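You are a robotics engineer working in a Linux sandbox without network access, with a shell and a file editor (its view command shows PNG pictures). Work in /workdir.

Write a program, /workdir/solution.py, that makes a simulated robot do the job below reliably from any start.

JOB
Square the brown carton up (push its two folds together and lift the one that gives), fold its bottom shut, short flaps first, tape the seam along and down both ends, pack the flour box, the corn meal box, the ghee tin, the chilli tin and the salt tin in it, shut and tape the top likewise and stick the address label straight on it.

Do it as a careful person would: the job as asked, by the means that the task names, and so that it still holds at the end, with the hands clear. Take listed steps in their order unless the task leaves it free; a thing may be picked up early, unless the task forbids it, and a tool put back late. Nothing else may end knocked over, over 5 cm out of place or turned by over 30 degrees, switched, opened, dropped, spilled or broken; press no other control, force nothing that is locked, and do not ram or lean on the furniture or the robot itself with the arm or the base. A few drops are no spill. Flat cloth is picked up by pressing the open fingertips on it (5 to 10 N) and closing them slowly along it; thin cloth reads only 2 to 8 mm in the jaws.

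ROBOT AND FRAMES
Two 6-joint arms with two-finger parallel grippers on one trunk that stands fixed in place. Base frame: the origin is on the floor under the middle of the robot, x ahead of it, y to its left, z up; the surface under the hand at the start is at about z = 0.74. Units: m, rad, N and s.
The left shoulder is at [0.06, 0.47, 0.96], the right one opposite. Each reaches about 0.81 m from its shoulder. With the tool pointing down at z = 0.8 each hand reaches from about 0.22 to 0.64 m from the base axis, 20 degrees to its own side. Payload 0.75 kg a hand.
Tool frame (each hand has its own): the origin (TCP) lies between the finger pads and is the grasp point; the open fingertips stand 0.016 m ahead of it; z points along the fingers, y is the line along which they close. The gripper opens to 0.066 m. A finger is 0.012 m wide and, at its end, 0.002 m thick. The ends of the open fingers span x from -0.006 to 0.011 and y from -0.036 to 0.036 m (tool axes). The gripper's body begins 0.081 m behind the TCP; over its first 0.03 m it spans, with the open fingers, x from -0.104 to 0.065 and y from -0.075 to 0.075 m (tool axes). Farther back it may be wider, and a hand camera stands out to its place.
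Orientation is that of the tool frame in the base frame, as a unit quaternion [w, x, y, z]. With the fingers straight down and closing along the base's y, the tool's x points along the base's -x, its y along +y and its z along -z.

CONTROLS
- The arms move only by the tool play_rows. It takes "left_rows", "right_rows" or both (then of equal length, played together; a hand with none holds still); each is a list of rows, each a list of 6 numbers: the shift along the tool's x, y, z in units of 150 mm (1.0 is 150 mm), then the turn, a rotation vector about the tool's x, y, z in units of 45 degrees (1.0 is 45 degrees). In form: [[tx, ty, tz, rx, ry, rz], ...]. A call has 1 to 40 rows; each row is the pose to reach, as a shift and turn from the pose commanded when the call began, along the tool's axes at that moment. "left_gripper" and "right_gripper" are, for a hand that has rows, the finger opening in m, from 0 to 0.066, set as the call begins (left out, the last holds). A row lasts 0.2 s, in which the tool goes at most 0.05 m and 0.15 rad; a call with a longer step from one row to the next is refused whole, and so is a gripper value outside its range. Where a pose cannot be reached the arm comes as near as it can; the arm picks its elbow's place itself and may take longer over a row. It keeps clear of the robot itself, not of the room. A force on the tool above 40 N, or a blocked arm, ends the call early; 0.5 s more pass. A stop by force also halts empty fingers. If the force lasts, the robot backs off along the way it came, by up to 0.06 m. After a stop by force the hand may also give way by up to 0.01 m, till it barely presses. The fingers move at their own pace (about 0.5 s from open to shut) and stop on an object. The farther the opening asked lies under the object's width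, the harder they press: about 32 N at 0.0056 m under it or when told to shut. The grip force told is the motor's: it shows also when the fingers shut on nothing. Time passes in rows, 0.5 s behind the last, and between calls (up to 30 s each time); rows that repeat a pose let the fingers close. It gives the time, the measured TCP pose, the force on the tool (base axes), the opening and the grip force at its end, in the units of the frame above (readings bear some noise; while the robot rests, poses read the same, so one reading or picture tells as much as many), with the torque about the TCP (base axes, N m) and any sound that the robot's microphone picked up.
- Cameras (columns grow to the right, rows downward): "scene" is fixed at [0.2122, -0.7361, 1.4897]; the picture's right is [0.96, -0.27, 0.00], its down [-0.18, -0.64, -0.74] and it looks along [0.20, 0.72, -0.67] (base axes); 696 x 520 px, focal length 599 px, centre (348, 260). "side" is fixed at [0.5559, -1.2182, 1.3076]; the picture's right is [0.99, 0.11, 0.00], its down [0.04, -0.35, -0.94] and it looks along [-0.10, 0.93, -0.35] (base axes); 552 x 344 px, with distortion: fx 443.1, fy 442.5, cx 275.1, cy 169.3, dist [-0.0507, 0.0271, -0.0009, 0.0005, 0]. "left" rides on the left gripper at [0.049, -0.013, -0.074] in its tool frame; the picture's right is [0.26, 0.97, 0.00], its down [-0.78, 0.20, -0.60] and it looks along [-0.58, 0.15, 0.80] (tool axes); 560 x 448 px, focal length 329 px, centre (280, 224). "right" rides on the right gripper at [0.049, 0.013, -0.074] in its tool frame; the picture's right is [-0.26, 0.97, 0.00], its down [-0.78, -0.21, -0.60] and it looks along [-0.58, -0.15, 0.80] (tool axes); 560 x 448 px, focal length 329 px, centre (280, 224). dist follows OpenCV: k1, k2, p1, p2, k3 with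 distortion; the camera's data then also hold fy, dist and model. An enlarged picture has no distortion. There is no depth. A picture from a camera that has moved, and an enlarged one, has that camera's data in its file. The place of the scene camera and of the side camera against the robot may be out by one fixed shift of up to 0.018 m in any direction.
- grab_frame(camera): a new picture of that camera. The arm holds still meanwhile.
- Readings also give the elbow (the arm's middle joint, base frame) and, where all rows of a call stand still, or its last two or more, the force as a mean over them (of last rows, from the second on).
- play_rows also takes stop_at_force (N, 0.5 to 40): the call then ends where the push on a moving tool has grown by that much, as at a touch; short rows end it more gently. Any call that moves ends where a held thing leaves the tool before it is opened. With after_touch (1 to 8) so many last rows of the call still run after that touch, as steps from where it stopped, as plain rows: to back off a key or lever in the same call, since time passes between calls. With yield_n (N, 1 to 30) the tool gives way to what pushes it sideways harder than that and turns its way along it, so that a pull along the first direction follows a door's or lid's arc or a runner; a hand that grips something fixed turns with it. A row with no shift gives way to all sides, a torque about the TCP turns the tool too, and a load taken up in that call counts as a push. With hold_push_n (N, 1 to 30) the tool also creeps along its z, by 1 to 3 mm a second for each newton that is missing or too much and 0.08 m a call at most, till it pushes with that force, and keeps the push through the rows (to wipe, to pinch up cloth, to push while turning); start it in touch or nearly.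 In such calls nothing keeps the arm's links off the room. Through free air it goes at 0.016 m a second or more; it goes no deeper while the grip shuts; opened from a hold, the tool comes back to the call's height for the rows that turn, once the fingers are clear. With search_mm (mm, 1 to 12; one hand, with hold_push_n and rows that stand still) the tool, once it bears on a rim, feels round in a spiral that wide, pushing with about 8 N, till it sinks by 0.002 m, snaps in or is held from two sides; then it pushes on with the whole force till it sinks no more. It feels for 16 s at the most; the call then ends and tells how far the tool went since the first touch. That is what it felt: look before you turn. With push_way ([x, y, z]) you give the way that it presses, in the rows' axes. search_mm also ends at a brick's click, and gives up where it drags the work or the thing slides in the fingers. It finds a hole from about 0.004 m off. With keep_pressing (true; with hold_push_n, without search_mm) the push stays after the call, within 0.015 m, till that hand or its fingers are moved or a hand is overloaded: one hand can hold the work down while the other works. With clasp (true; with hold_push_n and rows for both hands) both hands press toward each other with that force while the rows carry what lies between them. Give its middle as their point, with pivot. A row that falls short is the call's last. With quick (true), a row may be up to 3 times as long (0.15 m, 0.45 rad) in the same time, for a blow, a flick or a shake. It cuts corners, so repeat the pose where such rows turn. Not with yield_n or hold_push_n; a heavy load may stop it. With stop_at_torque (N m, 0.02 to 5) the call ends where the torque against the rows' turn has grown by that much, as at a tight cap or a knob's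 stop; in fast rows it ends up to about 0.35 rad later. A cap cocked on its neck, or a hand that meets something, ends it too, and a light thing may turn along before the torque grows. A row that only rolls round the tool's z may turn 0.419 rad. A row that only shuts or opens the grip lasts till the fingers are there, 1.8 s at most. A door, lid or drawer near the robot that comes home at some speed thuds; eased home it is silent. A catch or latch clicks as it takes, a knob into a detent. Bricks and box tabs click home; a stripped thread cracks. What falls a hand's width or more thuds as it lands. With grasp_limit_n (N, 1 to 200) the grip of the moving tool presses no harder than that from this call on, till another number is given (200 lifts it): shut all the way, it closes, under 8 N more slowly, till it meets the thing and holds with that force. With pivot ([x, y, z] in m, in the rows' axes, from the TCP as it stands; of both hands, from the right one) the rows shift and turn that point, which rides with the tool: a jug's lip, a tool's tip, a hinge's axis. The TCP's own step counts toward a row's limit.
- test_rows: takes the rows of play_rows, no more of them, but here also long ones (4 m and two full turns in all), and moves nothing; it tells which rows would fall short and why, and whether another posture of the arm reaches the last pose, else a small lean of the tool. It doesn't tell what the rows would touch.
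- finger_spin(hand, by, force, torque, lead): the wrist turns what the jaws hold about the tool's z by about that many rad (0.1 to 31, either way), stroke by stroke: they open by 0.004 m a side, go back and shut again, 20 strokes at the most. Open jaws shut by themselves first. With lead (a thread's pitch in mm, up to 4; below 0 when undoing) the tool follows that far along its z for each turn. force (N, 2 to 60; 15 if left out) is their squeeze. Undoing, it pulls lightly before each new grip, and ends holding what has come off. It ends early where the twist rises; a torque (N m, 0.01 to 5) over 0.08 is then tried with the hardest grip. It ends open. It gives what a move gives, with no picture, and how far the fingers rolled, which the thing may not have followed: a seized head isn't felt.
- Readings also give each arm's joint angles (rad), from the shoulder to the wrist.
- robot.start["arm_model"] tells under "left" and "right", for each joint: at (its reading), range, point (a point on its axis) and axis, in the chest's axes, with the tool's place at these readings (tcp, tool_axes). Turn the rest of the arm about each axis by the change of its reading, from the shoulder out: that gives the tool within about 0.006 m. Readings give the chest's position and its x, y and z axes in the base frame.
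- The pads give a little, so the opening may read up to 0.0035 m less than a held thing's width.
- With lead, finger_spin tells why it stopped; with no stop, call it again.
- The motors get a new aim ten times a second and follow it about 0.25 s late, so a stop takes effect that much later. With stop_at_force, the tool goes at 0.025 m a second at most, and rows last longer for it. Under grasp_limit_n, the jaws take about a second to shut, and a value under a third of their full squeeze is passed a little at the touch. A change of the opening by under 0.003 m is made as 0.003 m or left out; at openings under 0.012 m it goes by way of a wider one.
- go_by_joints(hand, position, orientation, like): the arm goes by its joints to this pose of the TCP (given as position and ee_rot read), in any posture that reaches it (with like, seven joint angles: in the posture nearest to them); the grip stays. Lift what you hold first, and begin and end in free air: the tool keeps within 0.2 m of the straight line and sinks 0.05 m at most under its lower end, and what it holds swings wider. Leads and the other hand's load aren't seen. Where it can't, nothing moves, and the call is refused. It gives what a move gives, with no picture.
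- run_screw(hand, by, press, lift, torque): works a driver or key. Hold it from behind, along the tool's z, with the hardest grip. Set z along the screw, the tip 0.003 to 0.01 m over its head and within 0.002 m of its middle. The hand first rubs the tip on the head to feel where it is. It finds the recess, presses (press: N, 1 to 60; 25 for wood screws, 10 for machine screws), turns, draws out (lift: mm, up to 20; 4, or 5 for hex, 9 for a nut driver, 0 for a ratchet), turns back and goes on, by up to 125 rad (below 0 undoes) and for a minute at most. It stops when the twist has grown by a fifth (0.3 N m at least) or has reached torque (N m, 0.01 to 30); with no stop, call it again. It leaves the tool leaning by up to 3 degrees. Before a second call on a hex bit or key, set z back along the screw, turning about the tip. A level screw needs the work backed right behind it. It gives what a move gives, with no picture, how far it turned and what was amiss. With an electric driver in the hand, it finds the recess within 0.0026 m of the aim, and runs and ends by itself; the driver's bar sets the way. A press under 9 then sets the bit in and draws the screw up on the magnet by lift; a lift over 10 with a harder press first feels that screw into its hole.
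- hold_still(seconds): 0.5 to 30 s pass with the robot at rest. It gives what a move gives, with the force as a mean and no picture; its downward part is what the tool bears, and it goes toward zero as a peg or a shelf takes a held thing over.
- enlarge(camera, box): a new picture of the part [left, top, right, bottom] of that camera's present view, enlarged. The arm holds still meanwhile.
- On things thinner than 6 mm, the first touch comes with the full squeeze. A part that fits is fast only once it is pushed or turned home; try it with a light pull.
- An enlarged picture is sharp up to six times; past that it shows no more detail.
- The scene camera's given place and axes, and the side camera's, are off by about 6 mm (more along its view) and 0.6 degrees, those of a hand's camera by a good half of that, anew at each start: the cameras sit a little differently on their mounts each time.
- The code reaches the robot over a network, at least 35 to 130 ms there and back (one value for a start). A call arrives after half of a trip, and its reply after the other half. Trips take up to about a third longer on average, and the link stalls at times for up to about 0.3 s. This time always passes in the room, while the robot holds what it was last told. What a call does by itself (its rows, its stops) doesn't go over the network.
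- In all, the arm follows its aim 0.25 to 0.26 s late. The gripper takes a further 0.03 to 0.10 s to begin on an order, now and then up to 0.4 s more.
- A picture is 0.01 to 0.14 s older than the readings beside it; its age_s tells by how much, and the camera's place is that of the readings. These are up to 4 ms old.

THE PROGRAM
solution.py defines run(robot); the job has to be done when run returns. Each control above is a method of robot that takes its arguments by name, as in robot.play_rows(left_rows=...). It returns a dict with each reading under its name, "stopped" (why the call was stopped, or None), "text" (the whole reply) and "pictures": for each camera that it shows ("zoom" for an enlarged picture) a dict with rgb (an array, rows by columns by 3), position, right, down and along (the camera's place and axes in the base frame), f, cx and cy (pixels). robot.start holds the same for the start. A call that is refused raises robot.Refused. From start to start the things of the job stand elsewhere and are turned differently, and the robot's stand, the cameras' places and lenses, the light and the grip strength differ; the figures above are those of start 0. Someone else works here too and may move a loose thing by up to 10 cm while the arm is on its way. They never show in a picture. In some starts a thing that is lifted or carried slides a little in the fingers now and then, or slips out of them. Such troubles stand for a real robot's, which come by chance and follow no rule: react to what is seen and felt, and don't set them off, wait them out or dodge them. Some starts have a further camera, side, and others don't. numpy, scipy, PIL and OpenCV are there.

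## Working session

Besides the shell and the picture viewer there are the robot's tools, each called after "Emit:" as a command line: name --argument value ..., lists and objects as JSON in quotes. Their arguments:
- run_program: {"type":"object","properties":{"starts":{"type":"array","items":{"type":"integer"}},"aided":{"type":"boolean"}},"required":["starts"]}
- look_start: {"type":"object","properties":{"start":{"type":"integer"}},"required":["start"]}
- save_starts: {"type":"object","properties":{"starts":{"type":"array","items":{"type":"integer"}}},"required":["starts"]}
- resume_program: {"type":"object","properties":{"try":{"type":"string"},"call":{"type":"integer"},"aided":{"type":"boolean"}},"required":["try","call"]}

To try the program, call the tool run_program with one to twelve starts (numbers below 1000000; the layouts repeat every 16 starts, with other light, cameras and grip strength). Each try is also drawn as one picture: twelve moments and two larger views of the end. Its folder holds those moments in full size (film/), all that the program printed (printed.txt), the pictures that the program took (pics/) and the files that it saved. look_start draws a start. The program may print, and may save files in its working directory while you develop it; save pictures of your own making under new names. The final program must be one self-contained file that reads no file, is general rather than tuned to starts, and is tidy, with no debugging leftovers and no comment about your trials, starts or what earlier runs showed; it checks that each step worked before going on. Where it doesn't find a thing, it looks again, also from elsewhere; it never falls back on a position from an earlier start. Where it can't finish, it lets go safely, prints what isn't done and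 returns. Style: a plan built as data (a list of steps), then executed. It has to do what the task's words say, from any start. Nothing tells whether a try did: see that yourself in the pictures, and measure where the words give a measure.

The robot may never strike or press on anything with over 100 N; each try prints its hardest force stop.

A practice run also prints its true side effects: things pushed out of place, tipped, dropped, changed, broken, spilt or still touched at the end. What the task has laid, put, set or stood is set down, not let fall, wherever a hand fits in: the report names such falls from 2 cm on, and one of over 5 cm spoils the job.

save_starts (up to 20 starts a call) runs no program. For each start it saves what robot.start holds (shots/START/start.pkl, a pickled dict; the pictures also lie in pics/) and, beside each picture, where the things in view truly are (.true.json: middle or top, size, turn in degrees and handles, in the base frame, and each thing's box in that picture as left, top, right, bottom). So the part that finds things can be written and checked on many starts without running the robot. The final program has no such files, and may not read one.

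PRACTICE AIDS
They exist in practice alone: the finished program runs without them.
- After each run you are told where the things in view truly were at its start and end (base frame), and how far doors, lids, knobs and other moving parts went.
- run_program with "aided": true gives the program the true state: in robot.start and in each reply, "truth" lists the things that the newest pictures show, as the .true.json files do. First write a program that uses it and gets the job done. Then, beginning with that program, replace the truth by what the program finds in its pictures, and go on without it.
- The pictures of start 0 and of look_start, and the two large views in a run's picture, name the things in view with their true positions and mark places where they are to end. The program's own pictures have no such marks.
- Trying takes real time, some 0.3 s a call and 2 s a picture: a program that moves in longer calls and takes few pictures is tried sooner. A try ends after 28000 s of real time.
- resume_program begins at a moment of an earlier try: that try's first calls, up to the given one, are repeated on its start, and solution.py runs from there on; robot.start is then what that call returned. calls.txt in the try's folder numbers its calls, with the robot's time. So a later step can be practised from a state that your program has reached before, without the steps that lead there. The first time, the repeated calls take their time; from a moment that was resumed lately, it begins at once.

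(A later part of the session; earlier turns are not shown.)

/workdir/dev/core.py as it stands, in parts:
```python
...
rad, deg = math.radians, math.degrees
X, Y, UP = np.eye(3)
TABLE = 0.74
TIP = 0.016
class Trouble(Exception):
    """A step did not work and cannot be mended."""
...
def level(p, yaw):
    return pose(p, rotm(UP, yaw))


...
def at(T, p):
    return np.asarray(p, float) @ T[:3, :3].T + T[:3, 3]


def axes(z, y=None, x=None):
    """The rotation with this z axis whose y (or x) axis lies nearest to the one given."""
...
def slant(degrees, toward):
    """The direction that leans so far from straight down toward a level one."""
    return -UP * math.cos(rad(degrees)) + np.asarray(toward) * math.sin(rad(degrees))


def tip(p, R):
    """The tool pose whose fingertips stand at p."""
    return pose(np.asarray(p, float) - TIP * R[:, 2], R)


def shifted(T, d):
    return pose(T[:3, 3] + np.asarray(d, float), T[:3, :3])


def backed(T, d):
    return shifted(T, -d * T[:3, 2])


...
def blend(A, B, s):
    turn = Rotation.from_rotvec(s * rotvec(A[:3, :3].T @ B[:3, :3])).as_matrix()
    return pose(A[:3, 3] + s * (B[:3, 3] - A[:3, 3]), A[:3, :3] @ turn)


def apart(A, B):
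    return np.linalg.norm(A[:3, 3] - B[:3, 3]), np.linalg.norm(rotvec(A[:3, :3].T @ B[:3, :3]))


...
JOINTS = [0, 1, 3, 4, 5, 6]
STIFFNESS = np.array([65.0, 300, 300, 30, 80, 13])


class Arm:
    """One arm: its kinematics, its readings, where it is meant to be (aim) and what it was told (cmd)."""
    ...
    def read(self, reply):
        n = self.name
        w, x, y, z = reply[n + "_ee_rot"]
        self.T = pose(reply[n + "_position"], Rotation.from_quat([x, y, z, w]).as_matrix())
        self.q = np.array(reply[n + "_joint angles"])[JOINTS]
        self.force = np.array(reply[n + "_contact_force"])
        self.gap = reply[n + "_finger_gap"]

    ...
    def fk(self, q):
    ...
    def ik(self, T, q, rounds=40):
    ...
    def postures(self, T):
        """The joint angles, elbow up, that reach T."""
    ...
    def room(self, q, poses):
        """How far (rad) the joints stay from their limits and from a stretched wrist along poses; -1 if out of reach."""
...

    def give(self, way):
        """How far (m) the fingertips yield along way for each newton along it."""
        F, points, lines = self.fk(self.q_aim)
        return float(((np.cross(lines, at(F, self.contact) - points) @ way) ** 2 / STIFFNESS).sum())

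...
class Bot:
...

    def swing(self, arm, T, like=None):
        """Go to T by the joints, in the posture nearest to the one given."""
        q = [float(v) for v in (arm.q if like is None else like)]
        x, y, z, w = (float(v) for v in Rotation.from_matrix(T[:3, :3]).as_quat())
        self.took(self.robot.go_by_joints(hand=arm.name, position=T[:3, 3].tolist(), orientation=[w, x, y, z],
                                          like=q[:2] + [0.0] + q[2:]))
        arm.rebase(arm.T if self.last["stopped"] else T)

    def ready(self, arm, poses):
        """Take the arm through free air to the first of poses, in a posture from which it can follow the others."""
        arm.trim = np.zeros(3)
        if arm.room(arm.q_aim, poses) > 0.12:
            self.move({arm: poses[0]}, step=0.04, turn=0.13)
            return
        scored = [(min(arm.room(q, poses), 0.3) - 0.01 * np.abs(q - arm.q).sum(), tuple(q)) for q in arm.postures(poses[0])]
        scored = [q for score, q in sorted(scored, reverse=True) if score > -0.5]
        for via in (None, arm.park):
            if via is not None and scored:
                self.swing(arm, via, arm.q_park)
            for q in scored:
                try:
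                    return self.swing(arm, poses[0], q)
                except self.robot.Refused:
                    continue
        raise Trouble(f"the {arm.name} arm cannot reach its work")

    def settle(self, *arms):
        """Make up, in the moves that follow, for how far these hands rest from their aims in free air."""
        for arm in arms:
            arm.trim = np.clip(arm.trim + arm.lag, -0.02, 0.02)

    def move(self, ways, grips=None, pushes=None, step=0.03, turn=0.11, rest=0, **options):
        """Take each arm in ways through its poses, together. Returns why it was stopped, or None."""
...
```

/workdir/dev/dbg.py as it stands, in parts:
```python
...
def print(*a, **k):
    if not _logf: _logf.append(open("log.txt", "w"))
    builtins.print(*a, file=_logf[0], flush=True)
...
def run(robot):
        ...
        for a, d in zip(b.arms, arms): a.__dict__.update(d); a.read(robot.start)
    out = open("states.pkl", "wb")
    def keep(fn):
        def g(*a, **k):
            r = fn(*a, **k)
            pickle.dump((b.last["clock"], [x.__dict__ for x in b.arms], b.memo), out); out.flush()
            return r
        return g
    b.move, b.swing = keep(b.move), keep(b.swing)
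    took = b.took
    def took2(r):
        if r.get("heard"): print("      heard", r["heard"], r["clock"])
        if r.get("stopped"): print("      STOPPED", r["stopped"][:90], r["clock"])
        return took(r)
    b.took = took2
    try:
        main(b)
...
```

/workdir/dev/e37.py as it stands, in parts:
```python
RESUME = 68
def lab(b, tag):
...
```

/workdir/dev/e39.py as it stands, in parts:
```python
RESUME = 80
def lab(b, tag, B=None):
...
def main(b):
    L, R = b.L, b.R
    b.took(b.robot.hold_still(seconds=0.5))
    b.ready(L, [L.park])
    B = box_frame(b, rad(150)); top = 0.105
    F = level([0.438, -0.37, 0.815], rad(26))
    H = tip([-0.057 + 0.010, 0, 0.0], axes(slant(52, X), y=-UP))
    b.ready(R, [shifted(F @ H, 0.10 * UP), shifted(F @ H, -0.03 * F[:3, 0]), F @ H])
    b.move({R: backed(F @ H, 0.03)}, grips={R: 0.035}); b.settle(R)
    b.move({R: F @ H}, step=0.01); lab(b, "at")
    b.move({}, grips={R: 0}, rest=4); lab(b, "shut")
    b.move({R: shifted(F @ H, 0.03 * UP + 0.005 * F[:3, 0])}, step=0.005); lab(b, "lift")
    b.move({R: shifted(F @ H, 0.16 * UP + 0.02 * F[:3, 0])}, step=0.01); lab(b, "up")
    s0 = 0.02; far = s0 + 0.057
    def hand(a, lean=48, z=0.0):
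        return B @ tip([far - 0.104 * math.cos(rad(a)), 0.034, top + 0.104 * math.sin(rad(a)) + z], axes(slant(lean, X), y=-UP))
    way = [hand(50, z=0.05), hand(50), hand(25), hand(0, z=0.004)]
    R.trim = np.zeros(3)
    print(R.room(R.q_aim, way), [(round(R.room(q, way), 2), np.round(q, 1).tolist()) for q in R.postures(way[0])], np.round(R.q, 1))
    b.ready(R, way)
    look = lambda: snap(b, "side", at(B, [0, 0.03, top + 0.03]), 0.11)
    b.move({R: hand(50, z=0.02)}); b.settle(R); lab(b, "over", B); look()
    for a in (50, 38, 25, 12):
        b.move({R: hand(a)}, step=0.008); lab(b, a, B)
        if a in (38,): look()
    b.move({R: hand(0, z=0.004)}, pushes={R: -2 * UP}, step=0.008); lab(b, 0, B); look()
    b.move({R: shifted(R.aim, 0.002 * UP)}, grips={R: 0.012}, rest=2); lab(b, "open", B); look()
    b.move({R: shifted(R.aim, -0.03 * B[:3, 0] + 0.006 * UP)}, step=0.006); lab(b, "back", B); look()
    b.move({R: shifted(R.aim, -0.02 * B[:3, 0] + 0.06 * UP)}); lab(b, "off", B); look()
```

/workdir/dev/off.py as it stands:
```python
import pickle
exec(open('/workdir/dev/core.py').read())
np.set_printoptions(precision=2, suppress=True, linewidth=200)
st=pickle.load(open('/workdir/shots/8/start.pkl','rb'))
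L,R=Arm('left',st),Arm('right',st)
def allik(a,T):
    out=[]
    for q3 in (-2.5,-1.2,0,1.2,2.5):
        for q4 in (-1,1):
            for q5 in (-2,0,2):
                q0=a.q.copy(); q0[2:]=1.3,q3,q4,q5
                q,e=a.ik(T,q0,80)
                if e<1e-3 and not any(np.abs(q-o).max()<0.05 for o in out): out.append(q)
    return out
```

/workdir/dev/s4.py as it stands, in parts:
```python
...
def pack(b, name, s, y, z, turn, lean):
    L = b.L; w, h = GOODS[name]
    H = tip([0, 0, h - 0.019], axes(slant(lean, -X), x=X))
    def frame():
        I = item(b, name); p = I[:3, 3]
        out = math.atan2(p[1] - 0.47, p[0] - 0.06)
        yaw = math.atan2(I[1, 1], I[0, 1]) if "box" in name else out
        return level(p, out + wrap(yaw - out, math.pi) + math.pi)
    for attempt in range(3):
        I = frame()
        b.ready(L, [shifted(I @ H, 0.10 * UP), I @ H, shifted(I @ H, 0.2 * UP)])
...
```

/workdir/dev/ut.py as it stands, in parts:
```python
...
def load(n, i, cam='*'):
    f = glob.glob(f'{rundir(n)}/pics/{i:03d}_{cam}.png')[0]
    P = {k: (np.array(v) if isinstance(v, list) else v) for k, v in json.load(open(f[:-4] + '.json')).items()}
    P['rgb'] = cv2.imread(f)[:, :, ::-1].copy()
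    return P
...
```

```bash
cd /workdir/dev; ./lg 250; python3 mont.py l -c 3 -s 0.9 'pics/*_zoom.png' 'pics/*_right.png'
```

```text
resumed at 752.2 747.8
at R tip=[395,-391,816] lag=[0,0,-1] F=[-5,-1,6] g=35.0 
    label [438, -370, 815] -64.0 0 [0.814, 0.816] in hand [0, -29, 54]
shut R tip=[397,-390,817] lag=[-1,-1,-2] F=[-12,-3,12] g=5.0 
    label [439, -370, 819] -65.0 1 [0.815, 0.823] in hand [2, -29, 52]
lift R tip=[399,-387,842] lag=[1,-1,3] F=[-3,-2,-11] g=0.0 
    label [439, -370, 834] -67.0 16 [0.815, 0.852] in hand [2, -20, 55]
up R tip=[412,-382,973] lag=[2,0,2] F=[0,1,-6] g=0.0 
    label [439, -367, 941] -66.0 49 [0.898, 0.984] in hand [-1, 6, 59]
-1.0 [(np.float64(0.14), [0.7, 0.9, 0.7, 0.8, 1.9, 2.9])] [ 0.1 -0.4  2.5 -2.  -0.3  0.2]
Traceback (most recent call last):
  File "solution.py", line 399, in run
    main(b)
    ~~~~^^^
  File "solution.py", line 849, in main
    b.ready(R, way)
    ~~~~~~~^^^^^^^^
  File "solution.py", line 255, in ready
    self.swing(arm, via, arm.q_park)
    ~~~~~~~~~~^^^^^^^^^^^^^^^^^^^^^^
  File "solution.py", line 387, in g
    r = fn(*a, **k)
  File "solution.py", line 241, in swing
    self.took(self.robot.go_by_joints(hand=arm.name, position=T[:3, 3].tolist(), orientation=[w, x, y, z],
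              ~~~~~~~~~~~~~~~~~~~~~~~^^^^^^^^^^^^^^^^^^^^^^^^^^^^^^^^^^^^^^^^^^^^^^^^^^^^^^^^^^^^^^^^^^^^^
Refused: it found no way there; nothing moved
Traceback (most recent call last):
  File "/workdir/dev/mont.py", line 27, in <module>
    H, W = max(i.shape[0] for i in ims), max(i.shape[1] for i in ims)
           ~~~^^^^^^^^^^^^^^^^^^^^^^^^^
ValueError: max() iterable argument is empty
```

View /tmp/m.png

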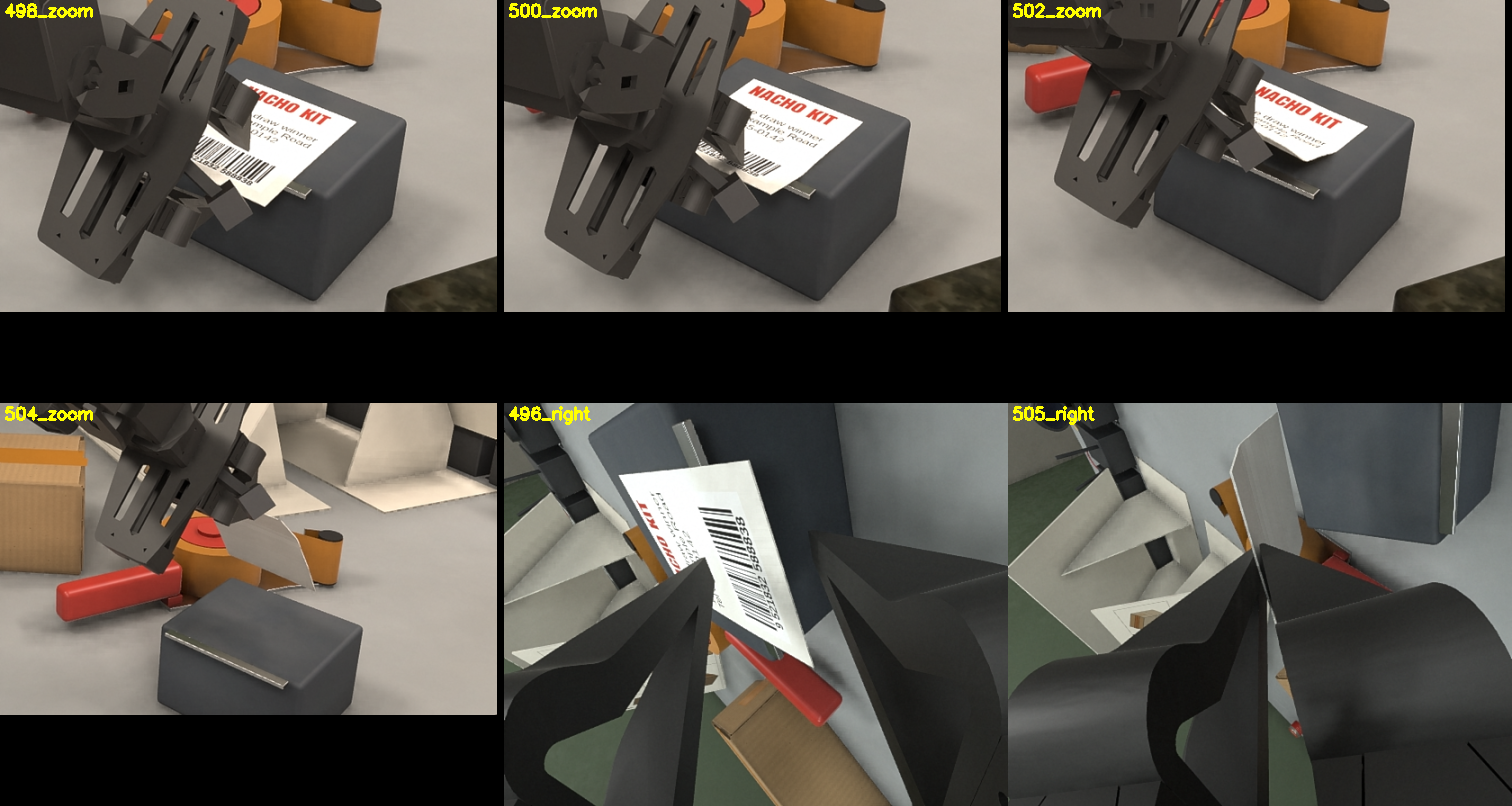

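```bash
cd /workdir/dev; cat > r8.py <<'EOF'
exec(open('off.py').read())
B=level([0.36,0.01,TABLE],rad(153)); top=0.105
def P(way): return [(round(float(R.room(q,way)),2),np.round(q,1).tolist()) for q in R.postures(way[0])]
for k in (-1,1):
    print('y',k)
    for c,a in (((0.438,-0.37),26),((0.422,-0.469),23),((0.428,-0.421),-10),((0.644,-0.371),-6),((0.62,-0.43),-22),((0.475,-0.31),0)):
        F=level([*c,0.815],rad(a)); H=tip([-0.047,0,0],axes(slant(52,X),y=k*UP))
        print('  pinch',c,P([F@H,shifted(F@H,0.16*UP)]))
    for d in (1,-1):
      for s0 in (0,0.02):
        for lean in (35,48):
            far=d*(s0+0.057)
            hand=lambda a,z=0: B@tip([far-d*0.104*math.cos(rad(a)),0.034,top+0.104*math.sin(rad(a))+z],axes(slant(lean,d*X),y=k*UP))
            print('  lay',d,s0,lean,P([hand(50,0.03),hand(25),hand(0),shifted(hand(0,0.02),-0.02*d*B[:3,0])]))
EOF
python3 r8.py
```

```text
y -1
  pinch (0.438, -0.37) [(0.33, [0.0, 0.2, 2.7, -0.5, -0.7, -1.4]), (-1.0, [0.0, 0.2, 2.7, 2.6, 0.7, 1.7])]
  pinch (0.422, -0.469) [(0.38, [-0.5, 0.2, 2.7, -1.0, -0.8, -1.3]), (-1.0, [-0.5, 0.2, 2.7, 2.1, 0.8, 1.8])]
  pinch (0.428, -0.421) [(-1.0, [0.5, 0.2, 2.7, 0.8, -0.8, -1.8]), (0.36, [0.5, 0.2, 2.7, -2.3, 0.8, 1.4])]
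  pinch (0.644, -0.371) [(-1.0, [0.3, 0.5, 1.9, 1.0, -0.4, -2.3]), (0.33, [0.3, 0.5, 1.9, -2.1, 0.4, 0.9])]
  pinch (0.62, -0.43) [(0.54, [0.3, 0.5, 2.0, -1.8, 0.6, 0.8]), (-1.0, [0.3, 0.5, 2.0, 1.3, -0.6, -2.4])]
  pinch (0.475, -0.31) [(-1.0, [0.7, 0.3, 2.5, 1.0, -0.7, -2.0]), (0.52, [0.7, 0.3, 2.5, -2.2, 0.7, 1.2])]
  lay 1 0 35 [(0.04, [0.8, 0.8, 0.7, -2.6, -1.8, -0.3]), (0.17, [0.8, 0.8, 0.7, 0.6, 1.8, 2.9])]
  lay 1 0 48 [(0.07, [0.7, 0.9, 0.7, 0.8, 1.9, 2.9])]
  lay 1 0.02 35 [(0.09, [0.8, 0.8, 0.8, -2.6, -1.7, -0.2]), (0.16, [0.8, 0.8, 0.8, 0.6, 1.7, 2.9])]
  lay 1 0.02 48 [(0.02, [0.7, 0.9, 0.7, -2.3, -1.8, -0.3]), (0.15, [0.7, 0.9, 0.7, 0.8, 1.8, 2.9])]
  lay -1 0 35 [(0.4, [1.3, 0.7, 1.0, -0.6, 1.6, 0.2]), (0.08, [1.3, 0.7, 1.0, 2.5, -1.6, -3.0])]
  lay -1 0 48 [(0.31, [1.3, 0.7, 1.0, -0.8, 1.6, 0.3]), (0.17, [1.3, 0.7, 1.0, 2.3, -1.6, -2.9])]
  lay -1 0.02 35 [(0.42, [1.2, 0.7, 1.0, -0.6, 1.6, 0.1]), (0.06, [1.2, 0.7, 1.0, 2.5, -1.6, -3.0])]
  lay -1 0.02 48 [(0.34, [1.3, 0.7, 1.0, -0.8, 1.6, 0.2]), (0.15, [1.3, 0.7, 1.0, 2.3, -1.6, -2.9])]
y 1
  pinch (0.438, -0.37) [(-1.0, [0.0, 0.2, 2.7, -0.5, -0.7, 1.7]), (0.34, [0.0, 0.2, 2.7, 2.6, 0.7, -1.4])]
  pinch (0.422, -0.469) [(-1.0, [-0.5, 0.2, 2.7, -1.0, -0.8, 1.8]), (0.38, [-0.5, 0.2, 2.7, 2.1, 0.8, -1.3])]
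  pinch (0.428, -0.421) [(-1.0, [0.5, 0.2, 2.7, -2.3, 0.8, -1.8]), (0.36, [0.5, 0.2, 2.7, 0.8, -0.8, 1.4])]
  pinch (0.644, -0.371) [(-1.0, [0.3, 0.5, 1.9, -2.1, 0.4, -2.3]), (0.33, [0.3, 0.5, 1.9, 1.0, -0.4, 0.9])]
  pinch (0.62, -0.43) [(-1.0, [0.3, 0.5, 2.0, -1.8, 0.6, -2.4]), (0.54, [0.3, 0.5, 2.0, 1.3, -0.6, 0.8])]
  pinch (0.475, -0.31) [(-1.0, [0.7, 0.3, 2.5, -2.2, 0.7, -1.9]), (0.52, [0.7, 0.3, 2.5, 1.0, -0.7, 1.2])]
  lay 1 0 35 [(0.04, [0.8, 0.8, 0.7, -2.6, -1.8, 2.9]), (0.23, [0.8, 0.8, 0.7, 0.6, 1.8, -0.3])]
  lay 1 0 48 [(0.07, [0.7, 0.9, 0.7, 0.8, 1.9, -0.3])]
  lay 1 0.02 35 [(0.09, [0.8, 0.8, 0.8, -2.6, -1.7, 2.9]), (0.28, [0.8, 0.8, 0.8, 0.6, 1.7, -0.2])]
  lay 1 0.02 48 [(0.02, [0.7, 0.9, 0.7, -2.3, -1.8, 2.9]), (0.15, [0.7, 0.9, 0.7, 0.8, 1.8, -0.3])]
  lay -1 0 35 [(0.08, [1.3, 0.7, 1.0, -0.6, 1.6, -3.0]), (0.23, [1.3, 0.7, 1.0, 2.5, -1.6, 0.2])]
  lay -1 0 48 [(0.17, [1.3, 0.7, 1.0, -0.8, 1.6, -2.9]), (0.19, [1.3, 0.7, 1.0, 2.3, -1.6, 0.3])]
  lay -1 0.02 35 [(0.06, [1.2, 0.7, 1.0, -0.6, 1.6, -3.0]), (0.26, [1.2, 0.7, 1.0, 2.5, -1.6, 0.1])]
  lay -1 0.02 48 [(0.15, [1.3, 0.7, 1.0, -0.8, 1.6, -2.9]), (0.23, [1.3, 0.7, 1.0, 2.3, -1.6, 0.2])]
```

```bash
cd /workdir/dev; python3 - <<'EOF'
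s=open('core.py').read()
s=s.replace('''STIFFNESS = np.array([65.0, 300, 300, 30, 80, 13])
''','''STIFFNESS = np.array([65.0, 300, 300, 30, 80, 13])
HAND = np.array([[0, 0.036, TIP], [0, -0.036, TIP], [0, 0.075, -0.078], [0, -0.075, -0.078], [0.066, 0, -0.075],
                 [-0.11, 0, -0.10], [-0.11, 0, -0.145], [0.04, 0, -0.2], [-0.04, 0, -0.2]])
''')
s=s.replace('''    def give(self, way):''','''    def route(self, q_goal):
        """Poses on which the joints of the wrist turn evenly to q_goal while no part of the hand sinks on the way."""
        ends = self.aim, self.fk(q_goal)[0]
        lowest = [at(T, HAND)[:, 2].min() for T in ends]
        n = math.ceil(max(apart(*ends)[0] / 0.035, np.abs(q_goal - self.q_aim).max() / 0.1, 1))
        poses = []
        for s in np.arange(1, n + 1) / n:
            q = self.q_aim + s * (q_goal - self.q_aim)
            for _ in range(8):
                F, points, lines = self.fk(q)
                e = blend(*ends, s)[:3, 3] - F[:3, 3]
                e[2] = lowest[0] + s * (lowest[1] - lowest[0]) - at(F, HAND)[:, 2].min()
                J = np.cross(lines[:3], F[:3, 3] - points[:3]).T
                q[:3] += np.clip(J.T @ np.linalg.solve(J @ J.T + 2e-3 * np.eye(3), e), -0.2, 0.2)
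                q[2] = np.clip(q[2], 0.6, 2.8)
            poses.append(self.fk(q)[0])
        return poses[:-1] + [ends[1]]

    def give(self, way):''')
a=s.index('    def swing(self'); b=s.index('    def settle(')
s=s[:a]+'''    def ready(self, arm, poses):
        """Take the arm through free air to the first of poses, in a posture from which it can follow the others."""
        arm.trim = np.zeros(3)
        for _ in range(3):
            if arm.room(arm.q_aim, poses) > 0.15:
                self.move({arm: poses[0]}, step=0.04, turn=0.13)
            else:
                scored = [(min(arm.room(q, poses), 0.3) - 0.03 * np.abs(q - arm.q).sum(), tuple(q)) for q in arm.postures(poses[0])]
                if not scored or max(scored)[0] < -0.5:
                    break
                self.move({arm: arm.route(np.array(max(scored)[1]))[:-1] + [poses[0]]}, step=0.04, turn=0.14)
            arm.q_aim = arm.ik(arm.aim, arm.q)[0]
            if apart(arm.T, poses[0])[0] < 0.03 and arm.room(arm.q_aim, poses) > 0:
                return
        raise Trouble(f"the {arm.name} arm cannot reach its work")

'''+s[b:]
open('core.py','w').write(s)
s=open('dbg.py').read()
s=s.replace('b.move, b.swing = keep(b.move), keep(b.swing)','b.move = keep(b.move)')
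open('dbg.py','w').write(s)
s=open('e39.py').read()
s=s.replace('s0 = 0.02; far = s0 + 0.057','far = -0.057').replace('far - 0.104','far + 0.104').replace('slant(lean, X)','slant(lean, -X)').replace('-0.03 * B[:3, 0]','0.03 * B[:3, 0]').replace('-0.02 * B[:3, 0]','0.02 * B[:3, 0]')
s=s.replace('    b.ready(R, way)\n','    b.ready(R, way); print(np.round(R.q, 1), np.round(R.q_aim, 1))\n').replace('RESUME = 80','RESUME = 68')
s=s.replace('    b.move({R: backed(F @ H, 0.03)}','    print(np.round(R.q, 1), np.round(R.q_aim, 1))\n    b.move({R: backed(F @ H, 0.03)}')
open('e39.py','w').write(s)
EOF
./mk.sh core.py dbg.py s1.py s2.py s3.py s4.py s5.py e39.py
```

```text
(no output)
```

Emit:
resume_program --try "080_start8" --call 413 --aided true

```text
start 8: the program ran to its end; ended at 779 s after 14 calls; force stops 0; side effects: kit label is still touched; kit chilli was dropped, not set down; chilli tin was let fall 7 cm into its place; picture: runs/083_start8/film.png
truly, at the start (base frame, m): brown carton middle [0.438, 0.176, 0.742], turned -90.0 degrees; flour box middle [0.456, 0.448, 0.761], turned -35.0 degrees; brown carton inside top [0.394, 0.176, 0.818], turned -90.0 degrees; corn meal box middle [0.575, 0.519, 0.761], turned 24.0 degrees; ghee tin middle [0.298, 0.356, 0.761], turned -72.0 degrees; chilli tin middle [0.446, 0.635, 0.758], turned -171.0 degrees; salt tin middle [0.28, 0.47, 0.758], turned 159.0 degrees; address label middle [0.438, -0.37, 0.815], turned -64.0 degrees; brown carton back bottom flap middle [0.35, 0.026, 0.751], turned to 0.0 degrees (shut 90.0, open 0.0); brown carton right bottom flap middle [0.354, -0.004, 0.744], turned to -0.0 degrees (shut 90.0, open 0.0); brown carton front bottom flap middle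 [0.349, 0.176, 0.742], turned to 0.0 degrees (shut 90.0, open 0.0); brown carton back wall middle [0.439, 0.026, 0.751], turned to 178.0 degrees (shut 90.0, open 0.0); brown carton left bottom flap middle [0.353, 0.206, 0.748], turned to 0.0 degrees (shut 90.0, open 0.0); brown carton right wall middle [0.439, -0.004, 0.744], turned to 2.0 degrees (shut 90.0, open 0.0); brown carton left wall middle [0.438, 0.206, 0.748], turned to 2.0 degrees (shut 90.0, open 0.0); brown carton back top flap middle [0.527, 0.026, 0.751], turned to 0.0 degrees (shut 90.0, open 0.0)
truly, at the end (base frame, m): brown carton middle [0.327, -0.059, 0.792], turned 153.0 degrees; chilli tin middle [0.447, 0.622, 0.758], turned -164.0 degrees; address label middle [0.359, -0.026, 0.889], turned -120.0 degrees; brown carton front top flap middle [0.345, -0.025, 0.843], turned to 90.2 degrees (shut 90.0, open 0.0); brown carton right top flap middle [0.299, 0.043, 0.839], turned to 90.0 degrees (shut 90.0, open 0.0); brown carton back top flap middle [0.375, 0.046, 0.843], turned to 90.3 degrees (shut 90.0, open 0.0); brown carton left top flap middle [0.42, -0.022, 0.839], turned to 90.0 degrees (shut 90.0, open 0.0); brown carton right wall middle [0.265, 0.059, 0.792], turned to 87.8 degrees (shut 90.0, open 0.0); brown carton back wall middle [0.392, 0.08, 0.792], turned to 92.2 degrees (shut 90.0, open 0.0); brown carton front bottom flap middle [0.345, -0.025, 0.742], turned to 90.0 degrees (shut 90.0, open 0.0); brown carton left wall middle [0.455, -0.038, 0.792], turned to 87.8 degrees (shut 90.0, open 0.0); red tape gun middle [0.509, -0.173, 0.769], turned 3.0 degrees; label feeder middle [0.461, -0.359, 0.777], turned -64.0 degrees; carton leaflet middle [0.704, 0.149, 0.873],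 turned -93.0 degrees
truly, parts that move: brown carton back bottom flap turns from 90 (shut) to 0 (open) degrees: 0 at the start, 0 to 0 on the way, 0 at the end; brown carton right bottom flap turns from 90 (shut) to 0 (open) degrees: -0 at the start, -0 to -0 on the way, -0 at the end; brown carton front bottom flap turns from 90 (shut) to 0 (open) degrees: 0 at the start, 0 to 90 on the way, 90 at the end; brown carton back wall turns from 90 (shut) to 0 (open) degrees: 178 at the start, 92.2 to 178 on the way, 92.2 at the end; brown carton left bottom flap turns from 90 (shut) to 0 (open) degrees: 0 at the start, 0 to 0 on the way, 0 at the end; brown carton right wall turns from 90 (shut) to 0 (open) degrees: 2 at the start, 2 to 87.8 on the way, 87.8 at the end; brown carton left wall turns from 90 (shut) to 0 (open) degrees: 2 at the start, 2 to 87.8 on the way, 87.8 at the end; brown carton back top flap turns from 90 (shut) to 0 (open) degrees: 0 at the start, 0 to 90.3 on the way, 90.3 at the end
EXC py", line 838, in lab
    brief(b, tag, "R")
    ~~~~~^^^^^^^^^^^^^
  File "solution.py", line 347, in brief
    s += f" {a.name[0].upper()} tip={mm(a.tips)} lag={mm(a.lag)} F={np.round(a.force).astype(int).tolist()} g={a.gap*1000:.1f}"
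TypeError: unsupported operand type(s) for +=: 'int' and 'str'
```

```bash
cd /workdir/dev; ./lg 250; python3 mont.py l -c 3 -s 0.9 'pics/*_zoom.png' 'pics/*_right.png'
```

```text
resumed at 747.8 747.8
[ 0.  -0.3  2.7 -1.3 -0.3 -0.6] [ 0.  -0.3  2.7 -1.3 -0.3 -0.6]
at R tip=[396,-389,815] lag=[0,-1,0] F=[-6,-1,7] g=35.0 
    label [438, -370, 815] -64.0 0 [0.814, 0.816] in hand [1, -29, 52]
shut R tip=[398,-389,817] lag=[-3,-2,-2] F=[-10,-2,8] g=5.3 
    label [439, -370, 819] -65.0 2 [0.815, 0.823] in hand [1, -29, 50]
lift R tip=[400,-387,844] lag=[0,-2,1] F=[-2,-1,-10] g=0.0 
    label [439, -370, 835] -67.0 17 [0.815, 0.854] in hand [2, -19, 54]
up R tip=[412,-380,974] lag=[2,-2,1] F=[0,3,-6] g=0.0 
    label [437, -365, 943] -67.0 49 [0.9, 0.986] in hand [-2, 7, 58]
-1.0 [(np.float64(0.32), [1.3, 0.7, 0.9, -0.8, 1.7, 0.2]), (np.float64(0.12), [1.3, 0.7, 0.9, 2.3, -1.7, -2.9])] [ 0.1 -0.4  2.5 -2.1 -0.3  0.3]
[ 1.3  0.7  0.9 -0.8  1.7  0.2] [ 1.3  0.7  0.9 -0.8  1.7  0.2]
over R tip=[337,-17,942] lag=[-1,1,2] F=[1,5,4] g=0.0 
    label [-15, 32, 165] -119.0 55 [0.859, 0.951] in hand [-3, 11, 59]
Traceback (most recent call last):
  File "solution.py", line 409, in run
    main(b)
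    ~~~~^^^
  File "solution.py", line 864, in main
    b.move({R: hand(a)}, step=0.008); lab(b, a, B)
                                      ~~~^^^^^^^^^
  File "solution.py", line 838, in lab
    brief(b, tag, "R")
    ~~~~~^^^^^^^^^^^^^
  File "solution.py", line 347, in brief
    s += f" {a.name[0].upper()} tip={mm(a.tips)} lag={mm(a.lag)} F={np.round(a.force).astype(int).tolist()} g={a.gap*1000:.1f}"
TypeError: unsupported operand type(s) for +=: 'int' and 'str'

/workdir/runs/083_start8 1 (312, 497, 3)
```

```bash
cd /workdir/dev; sed -i 's/    s = tag$/    s = str(tag)/' dbg.py; ./mk.sh core.py dbg.py s1.py s2.py s3.py s4.py s5.py e39.py
```

```text
(no output)
```

Emit:
resume_program --try "080_start8" --call 413 --aided true

```text
start 8: the program ran to its end; ended at 788 s after 26 calls; force stops 0; side effects: kit chilli was dropped, not set down; chilli tin was let fall 7 cm into its place; picture: runs/084_start8/film.png
truly, at the start (base frame, m): brown carton middle [0.438, 0.176, 0.742], turned -90.0 degrees; flour box middle [0.456, 0.448, 0.761], turned -35.0 degrees; brown carton inside top [0.394, 0.176, 0.818], turned -90.0 degrees; corn meal box middle [0.575, 0.519, 0.761], turned 24.0 degrees; ghee tin middle [0.298, 0.356, 0.761], turned -72.0 degrees; chilli tin middle [0.446, 0.635, 0.758], turned -171.0 degrees; salt tin middle [0.28, 0.47, 0.758], turned 159.0 degrees; address label middle [0.438, -0.37, 0.815], turned -64.0 degrees; brown carton back bottom flap middle [0.35, 0.026, 0.751], turned to 0.0 degrees (shut 90.0, open 0.0); brown carton right bottom flap middle [0.354, -0.004, 0.744], turned to -0.0 degrees (shut 90.0, open 0.0); brown carton front bottom flap middle [0.349, 0.176, 0.742], turned to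 0.0 degrees (shut 90.0, open 0.0); brown carton back wall middle [0.439, 0.026, 0.751], turned to 178.0 degrees (shut 90.0, open 0.0); brown carton left bottom flap middle [0.353, 0.206, 0.748], turned to 0.0 degrees (shut 90.0, open 0.0); brown carton right wall middle [0.439, -0.004, 0.744], turned to 2.0 degrees (shut 90.0, open 0.0); brown carton left wall middle [0.438, 0.206, 0.748], turned to 2.0 degrees (shut 90.0, open 0.0); brown carton back top flap middle [0.527, 0.026, 0.751], turned to 0.0 degrees (shut 90.0, open 0.0)
truly, at the end (base frame, m): brown carton middle [0.327, -0.06, 0.792], turned 153.0 degrees; chilli tin middle [0.447, 0.622, 0.758], turned -164.0 degrees; address label middle [0.336, -0.015, 0.845], turned -119.0 degrees; brown carton right top flap middle [0.299, 0.043, 0.839], turned to 90.0 degrees (shut 90.0, open 0.0); brown carton right wall middle [0.264, 0.059, 0.792], turned to 87.8 degrees (shut 90.0, open 0.0); brown carton front top flap middle [0.344, -0.026, 0.843], turned to 90.2 degrees (shut 90.0, open 0.0); brown carton back top flap middle [0.374, 0.046, 0.843], turned to 90.3 degrees (shut 90.0, open 0.0); brown carton left top flap middle [0.42, -0.023, 0.839], turned to 90.0 degrees (shut 90.0, open 0.0); brown carton back wall middle [0.392, 0.08, 0.792], turned to 92.2 degrees (shut 90.0, open 0.0); brown carton front bottom flap middle [0.344, -0.026, 0.742], turned to 90.0 degrees (shut 90.0, open 0.0); brown carton left wall middle [0.455, -0.039, 0.792], turned to 87.8 degrees (shut 90.0, open 0.0); red tape gun middle [0.509, -0.173, 0.769], turned 3.0 degrees
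truly, parts that move: brown carton back bottom flap turns from 90 (shut) to 0 (open) degrees: 0 at the start, 0 to 0 on the way, 0 at the end; brown carton right bottom flap turns from 90 (shut) to 0 (open) degrees: -0 at the start, -0 to -0 on the way, -0 at the end; brown carton front bottom flap turns from 90 (shut) to 0 (open) degrees: 0 at the start, 0 to 90 on the way, 90 at the end; brown carton back wall turns from 90 (shut) to 0 (open) degrees: 178 at the start, 92.2 to 178 on the way, 92.2 at the end; brown carton left bottom flap turns from 90 (shut) to 0 (open) degrees: 0 at the start, 0 to 0 on the way, 0 at the end; brown carton right wall turns from 90 (shut) to 0 (open) degrees: 2 at the start, 2 to 87.8 on the way, 87.8 at the end; brown carton left wall turns from 90 (shut) to 0 (open) degrees: 2 at the start, 2 to 87.8 on the way, 87.8 at the end; brown carton back top flap turns from 90 (shut) to 0 (open) degrees: 0 at the start, 0 to 90.3 on the way, 90.3 at the end
```

```bash
cd /workdir/dev; ./lg 250 | tail -n +12; python3 mont.py l -c 3 -s 0.9 'pics/*_zoom.png' 'pics/*_right.png'
```

```text
[ 1.3  0.7  0.9 -0.8  1.7  0.2] [ 1.3  0.7  0.9 -0.8  1.7  0.2]
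over R tip=[336,-17,942] lag=[-1,1,3] F=[0,4,5] g=0.0 
    label [-15, 32, 165] -120.0 55 [0.859, 0.951] in hand [-3, 11, 59]
50 R tip=[335,-16,924] lag=[1,0,1] F=[0,3,4] g=0.0 
    label [-15, 33, 149] -120.0 51 [0.845, 0.933] in hand [-2, 8, 59]
38 R tip=[321,-9,908] lag=[2,-1,1] F=[-3,-13,1] g=0.0 
    label [-6, 33, 141] -120.0 39 [0.845, 0.918] in hand [-2, -2, 59]
25 R tip=[311,-3,889] lag=[1,0,0] F=[-4,-17,2] g=0.0 
    label [0, 34, 131] -120.0 26 [0.845, 0.898] in hand [-1, -12, 56]
12 R tip=[304,0,868] lag=[1,0,-2] F=[1,3,4] g=0.0 
    label [5, 34, 121] -120.0 7 [0.845, 0.877] in hand [0, -22, 51]
0 R tip=[301,3,858] lag=[2,-2,-9] F=[-2,-1,14] g=2.2 
    label [8, 33, 115] -120.0 1 [0.845, 0.865] in hand [0, -26, 49]
open R tip=[300,3,852] lag=[3,-2,-1] F=[0,3,-3] g=12.1 
    label [10, 33, 110] -119.0 0 [0.844, 0.855] in hand [0, -25, 47]
back R tip=[275,15,857] lag=[1,0,0] F=[-2,-21,2] g=12.1 
    label [10, 33, 105] -119.0 0 [0.844, 0.846] in hand [-1, -37, 74]
off R tip=[258,24,921] lag=[1,0,-4] F=[-1,-2,-6] g=12.1 
    label [10, 33, 105] -119.0 0 [0.844, 0.846] in hand [-1, -3, 132]
/workdir/runs/084_start8 6 (624, 1491, 3)
```

View /tmp/m.png

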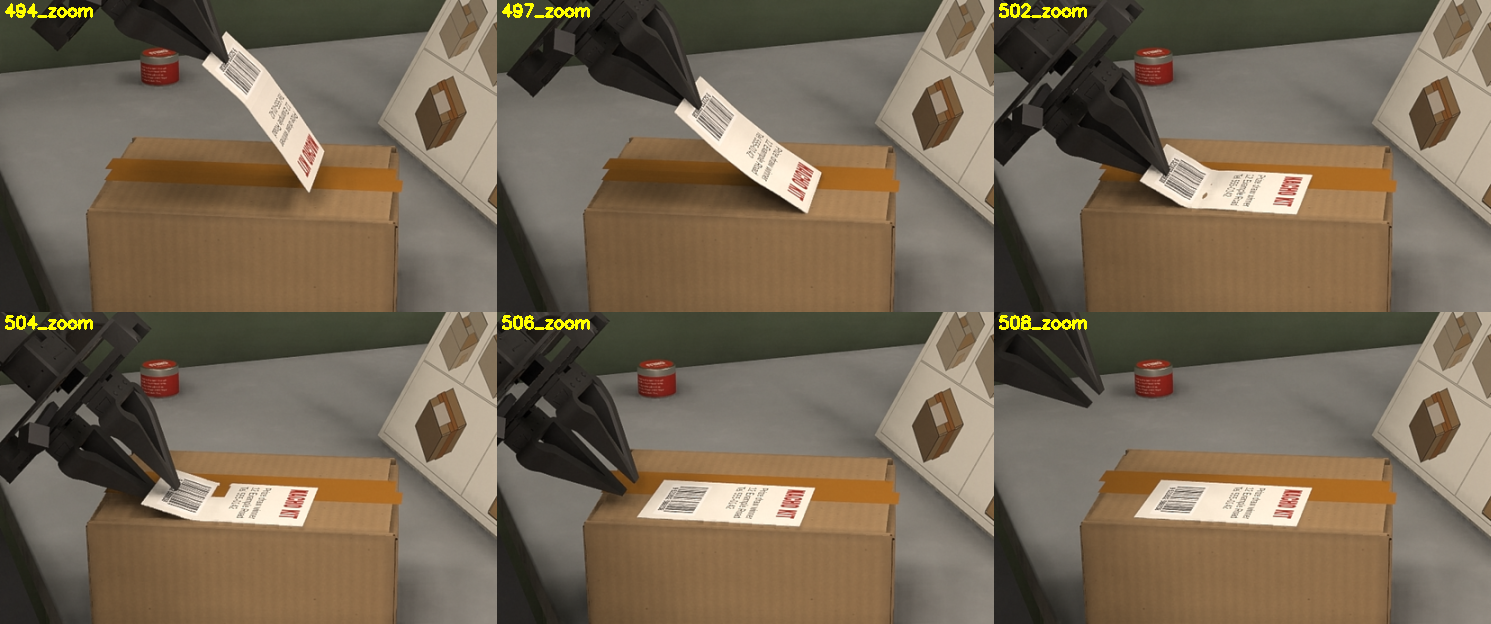

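```bash
cd /workdir/dev; python3 - <<'EOF'
import cv2,glob,numpy as np
ims=[]
for k,c in ((0,'left'),(0,'right'),(3,'left'),(5,'right'),(9,'right'),(12,'left'),(13,'right'),(14,'left')):
    im=cv2.imread(f'/workdir/shots/{k}/pics/000_{c}.png'); im=cv2.resize(im,(420,336),interpolation=cv2.INTER_AREA); cv2.putText(im,f'{k}{c}',(5,25),0,0.8,(0,255,255),2); ims.append(im)
cv2.imwrite('/tmp/m.png',np.vstack([np.hstack(ims[:4]),np.hstack(ims[4:])]))
EOF
head -30 fit5.py
```

```text
import pickle, numpy as np, sys
exec(open('lib0.py').read().split("import builtins")[0])
import cv2
ims=[]
for s in (8,3):
    D=pickle.load(open(f'/workdir/runs/022_start{s}/id.pkl','rb'))
    st=pickle.load(open(f'/workdir/shots/{s}/start.pkl','rb'))
    for n in ('left','right'):
        kin=Kin(st['arm_model'][n],np.array(st['chest position']))
        d=[x for x in D if x[0]==n]
        q0=np.array([x[1] for x in d]); qc=np.array([x[2] for x in d]); qm=np.array([x[3] for x in d]); q=np.array([x[4] for x in d])
        e=qc-qm; dq=q-q0
        out=[]
        for j in range(6):
            m=np.abs(dq[:,j])>0.01
            up=m&(dq[:,j]>0); dn=m&(dq[:,j]<0)
            out.append(f"j{j} +{e[up,j].mean()*1000:.0f}±{e[up,j].std()*1000:.0f} -{e[dn,j].mean()*1000:.0f}±{e[dn,j].std()*1000:.0f}")
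        print(s,n,' | '.join(out), 'model', np.abs(q-qm).max(0).round(3))
        # gravity lever
        lev=[]
        for x in d:
            F,pts,axs=kin.fk(x[4]); 
            lev.append([[np.cross(axs[j],P-pts[j])[2] for P in (pts[2],pts[4],F[:3,3])] for j in range(6)])
        lev=np.array(lev)
        for j in (1,2,4):
            for sg in (1,-1):
                m=dq[:,j]*sg>0.01
                A=np.c_[np.ones(m.sum()),lev[m,j,1 if j<4 else 2]]
                c=np.linalg.lstsq(A,e[m,j],rcond=None)[0]
                print('   j',j,sg,m.sum(),(c*1000).round(1),'res',((A@c-e[m,j]).std()*1000).round(1),'lev',A[:,1].min().round(2),A[:,1].max().round(2))
```

View /tmp/m.png

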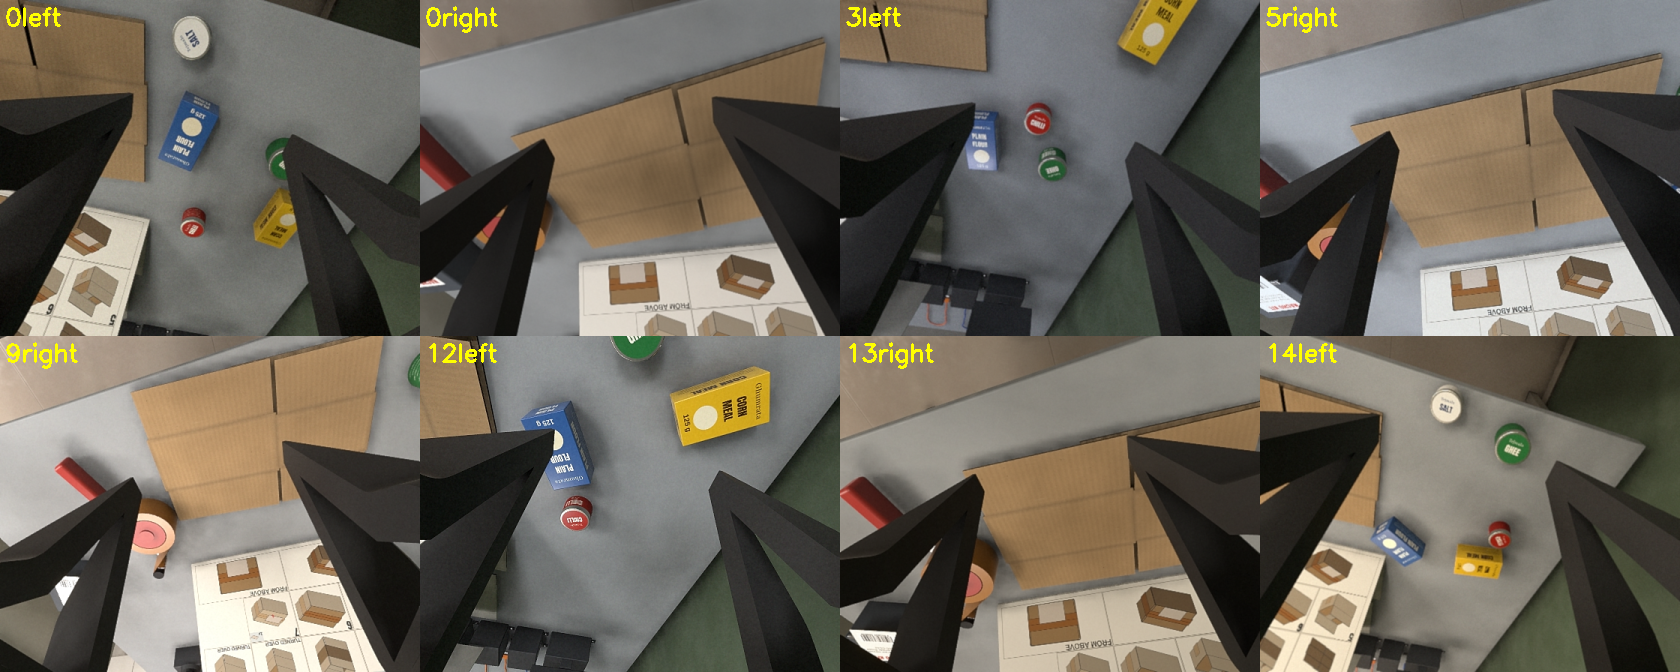

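```bash
cd /workdir/dev; python3 - <<'EOF'
import json,glob
T={}
for k in (8,2,14):
  for f in sorted(glob.glob(f'../shots/{k}/pics/*.true.json')):
    J=json.load(open(f))
    for t in J['things']:
        if t['name'] not in T: T[t['name']]=(k,t)
print([k for k in J if k!='things'])
for n,(k,t) in T.items(): print(k,json.dumps({a:b for a,b in t.items() if a not in('shut','open','foot_top_z')},separators=(',',':')).replace('"',''))
EOF
cat gun.py | head -40
```

```text
['time_s']
8 {name:brown carton,centre:[0.438,0.176,0.742],size:[0.21,0.101,0.004],yaw:-90.0,tilt:0,box:[131,105,136,132]}
8 {name:flour box,centre:[0.456,0.448,0.761],size:[0.054,0.1,0.042],yaw:-35.0,tilt:0,box:[220,152,304,240]}
8 {name:brown carton inside,top:[0.394,0.176,0.818],size:[0.198,0.138],yaw:-90.0}
8 {name:corn meal box,centre:[0.575,0.519,0.761],size:[0.054,0.1,0.042],yaw:24.0,tilt:0,box:[253,243,323,295]}
8 {name:ghee tin,centre:[0.298,0.356,0.761],size:[0.054,0.054,0.042],yaw:-72.0,tilt:0,box:[181,10,242,80]}
8 {name:chilli tin,centre:[0.446,0.635,0.758],size:[0.046,0.046,0.036],yaw:-171.0,tilt:0}
8 {name:salt tin,centre:[0.28,0.47,0.758],size:[0.046,0.046,0.036],yaw:159.0,tilt:0,box:[304,31,354,87]}
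8 {name:address label,centre:[0.438,-0.37,0.815],size:[0.076,0.114,0.0],yaw:-64.0,tilt:0}
8 {name:brown carton back bottom flap,centre:[0.35,0.026,0.751],handles:[[0.32,-0.008,0.751]],moves:turns,axis:[0.0,-1.0,0.0],pivot:[0.388,0.026,0.751],now:0.0,shut_open:[90.0,0.0]}
8 {name:brown carton right bottom flap,centre:[0.354,-0.004,0.744],handles:[[0.324,0.02,0.744]],moves:turns,axis:[0.0,1.0,-0.03],pivot:[0.392,-0.004,0.744],now:-0.0,shut_open:[90.0,0.0]}
8 {name:brown carton front bottom flap,centre:[0.349,0.176,0.742],handles:[[0.32,0.21,0.742]],moves:turns,axis:[0.0,1.0,0.0],pivot:[0.388,0.176,0.742],now:0.0,shut_open:[90.0,0.0],box:[10,0,134,106]}
8 {name:brown carton back wall,centre:[0.439,0.026,0.751],moves:turns,axis:[-1.0,0.0,0.0],pivot:[0.439,-0.079,0.749],now:178.0,shut_open:[90.0,0.0]}
8 {name:brown carton left bottom flap,centre:[0.353,0.206,0.748],handles:[[0.324,0.182,0.749]],moves:turns,axis:[0.0,-1.0,0.03],pivot:[0.392,0.206,0.748],now:0.0,shut_open:[90.0,0.0],box:[0,0,133,111]}
8 {name:brown carton right wall,centre:[0.439,-0.004,0.744],moves:turns,axis:[-1.0,0.0,0.0],pivot:[0.438,0.071,0.743],now:2.0,shut_open:[90.0,0.0]}
8 {name:brown carton left wall,centre:[0.438,0.206,0.748],moves:turns,axis:[-1.0,0.0,0.0],pivot:[0.438,0.131,0.749],now:2.0,shut_open:[90.0,0.0],box:[0,81,135,145]}
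8 {name:brown carton back top flap,centre:[0.527,0.026,0.751],handles:[[0.557,0.026,0.751]],moves:turns,axis:[0.0,1.0,0.0],pivot:[0.489,0.026,0.751],now:0.0,shut_open:[90.0,0.0]}
2 {name:red tape gun,centre:[0.384,-0.151,0.769],size:[0.307,0.125,0.058],yaw:10.0,tilt:0,handles:[[0.295,-0.184,0.769]]}
import sys; sys.path.insert(0,'/workdir/dev')
from off import *
ROLLER = np.array([0.141, -0.050, 0.0])
def gun_at(p, phi, lead):
    x = -math.cos(phi) * UP - math.sin(phi) * lead
    y = -math.cos(phi) * lead + math.sin(phi) * UP
    Rm = np.column_stack([x, y, np.cross(x, y)])
    return pose(np.asarray(p) - Rm @ ROLLER, Rm)
def path(c,az,top,be,p0=5,p1=55,gx=-0.045):
    H = tip([gx, -0.0167, -0.026], axes([math.sin(be), 0, -math.cos(be)], y=[0, -1, 0]))
    l=heading(rad(az)); c=np.array([c[0],c[1],top])
    W=lambda s,z,phi: gun_at(c+s*l+z*UP,rad(phi),l)@H
    return [W(-0.13,-0.05,p0),W(-0.12,0.012,p0),W(0,0.012,15),W(0.12,0.012,p1-15),W(0.12,-0.055,p1),W(0.12,-0.055,p1-20)]
```

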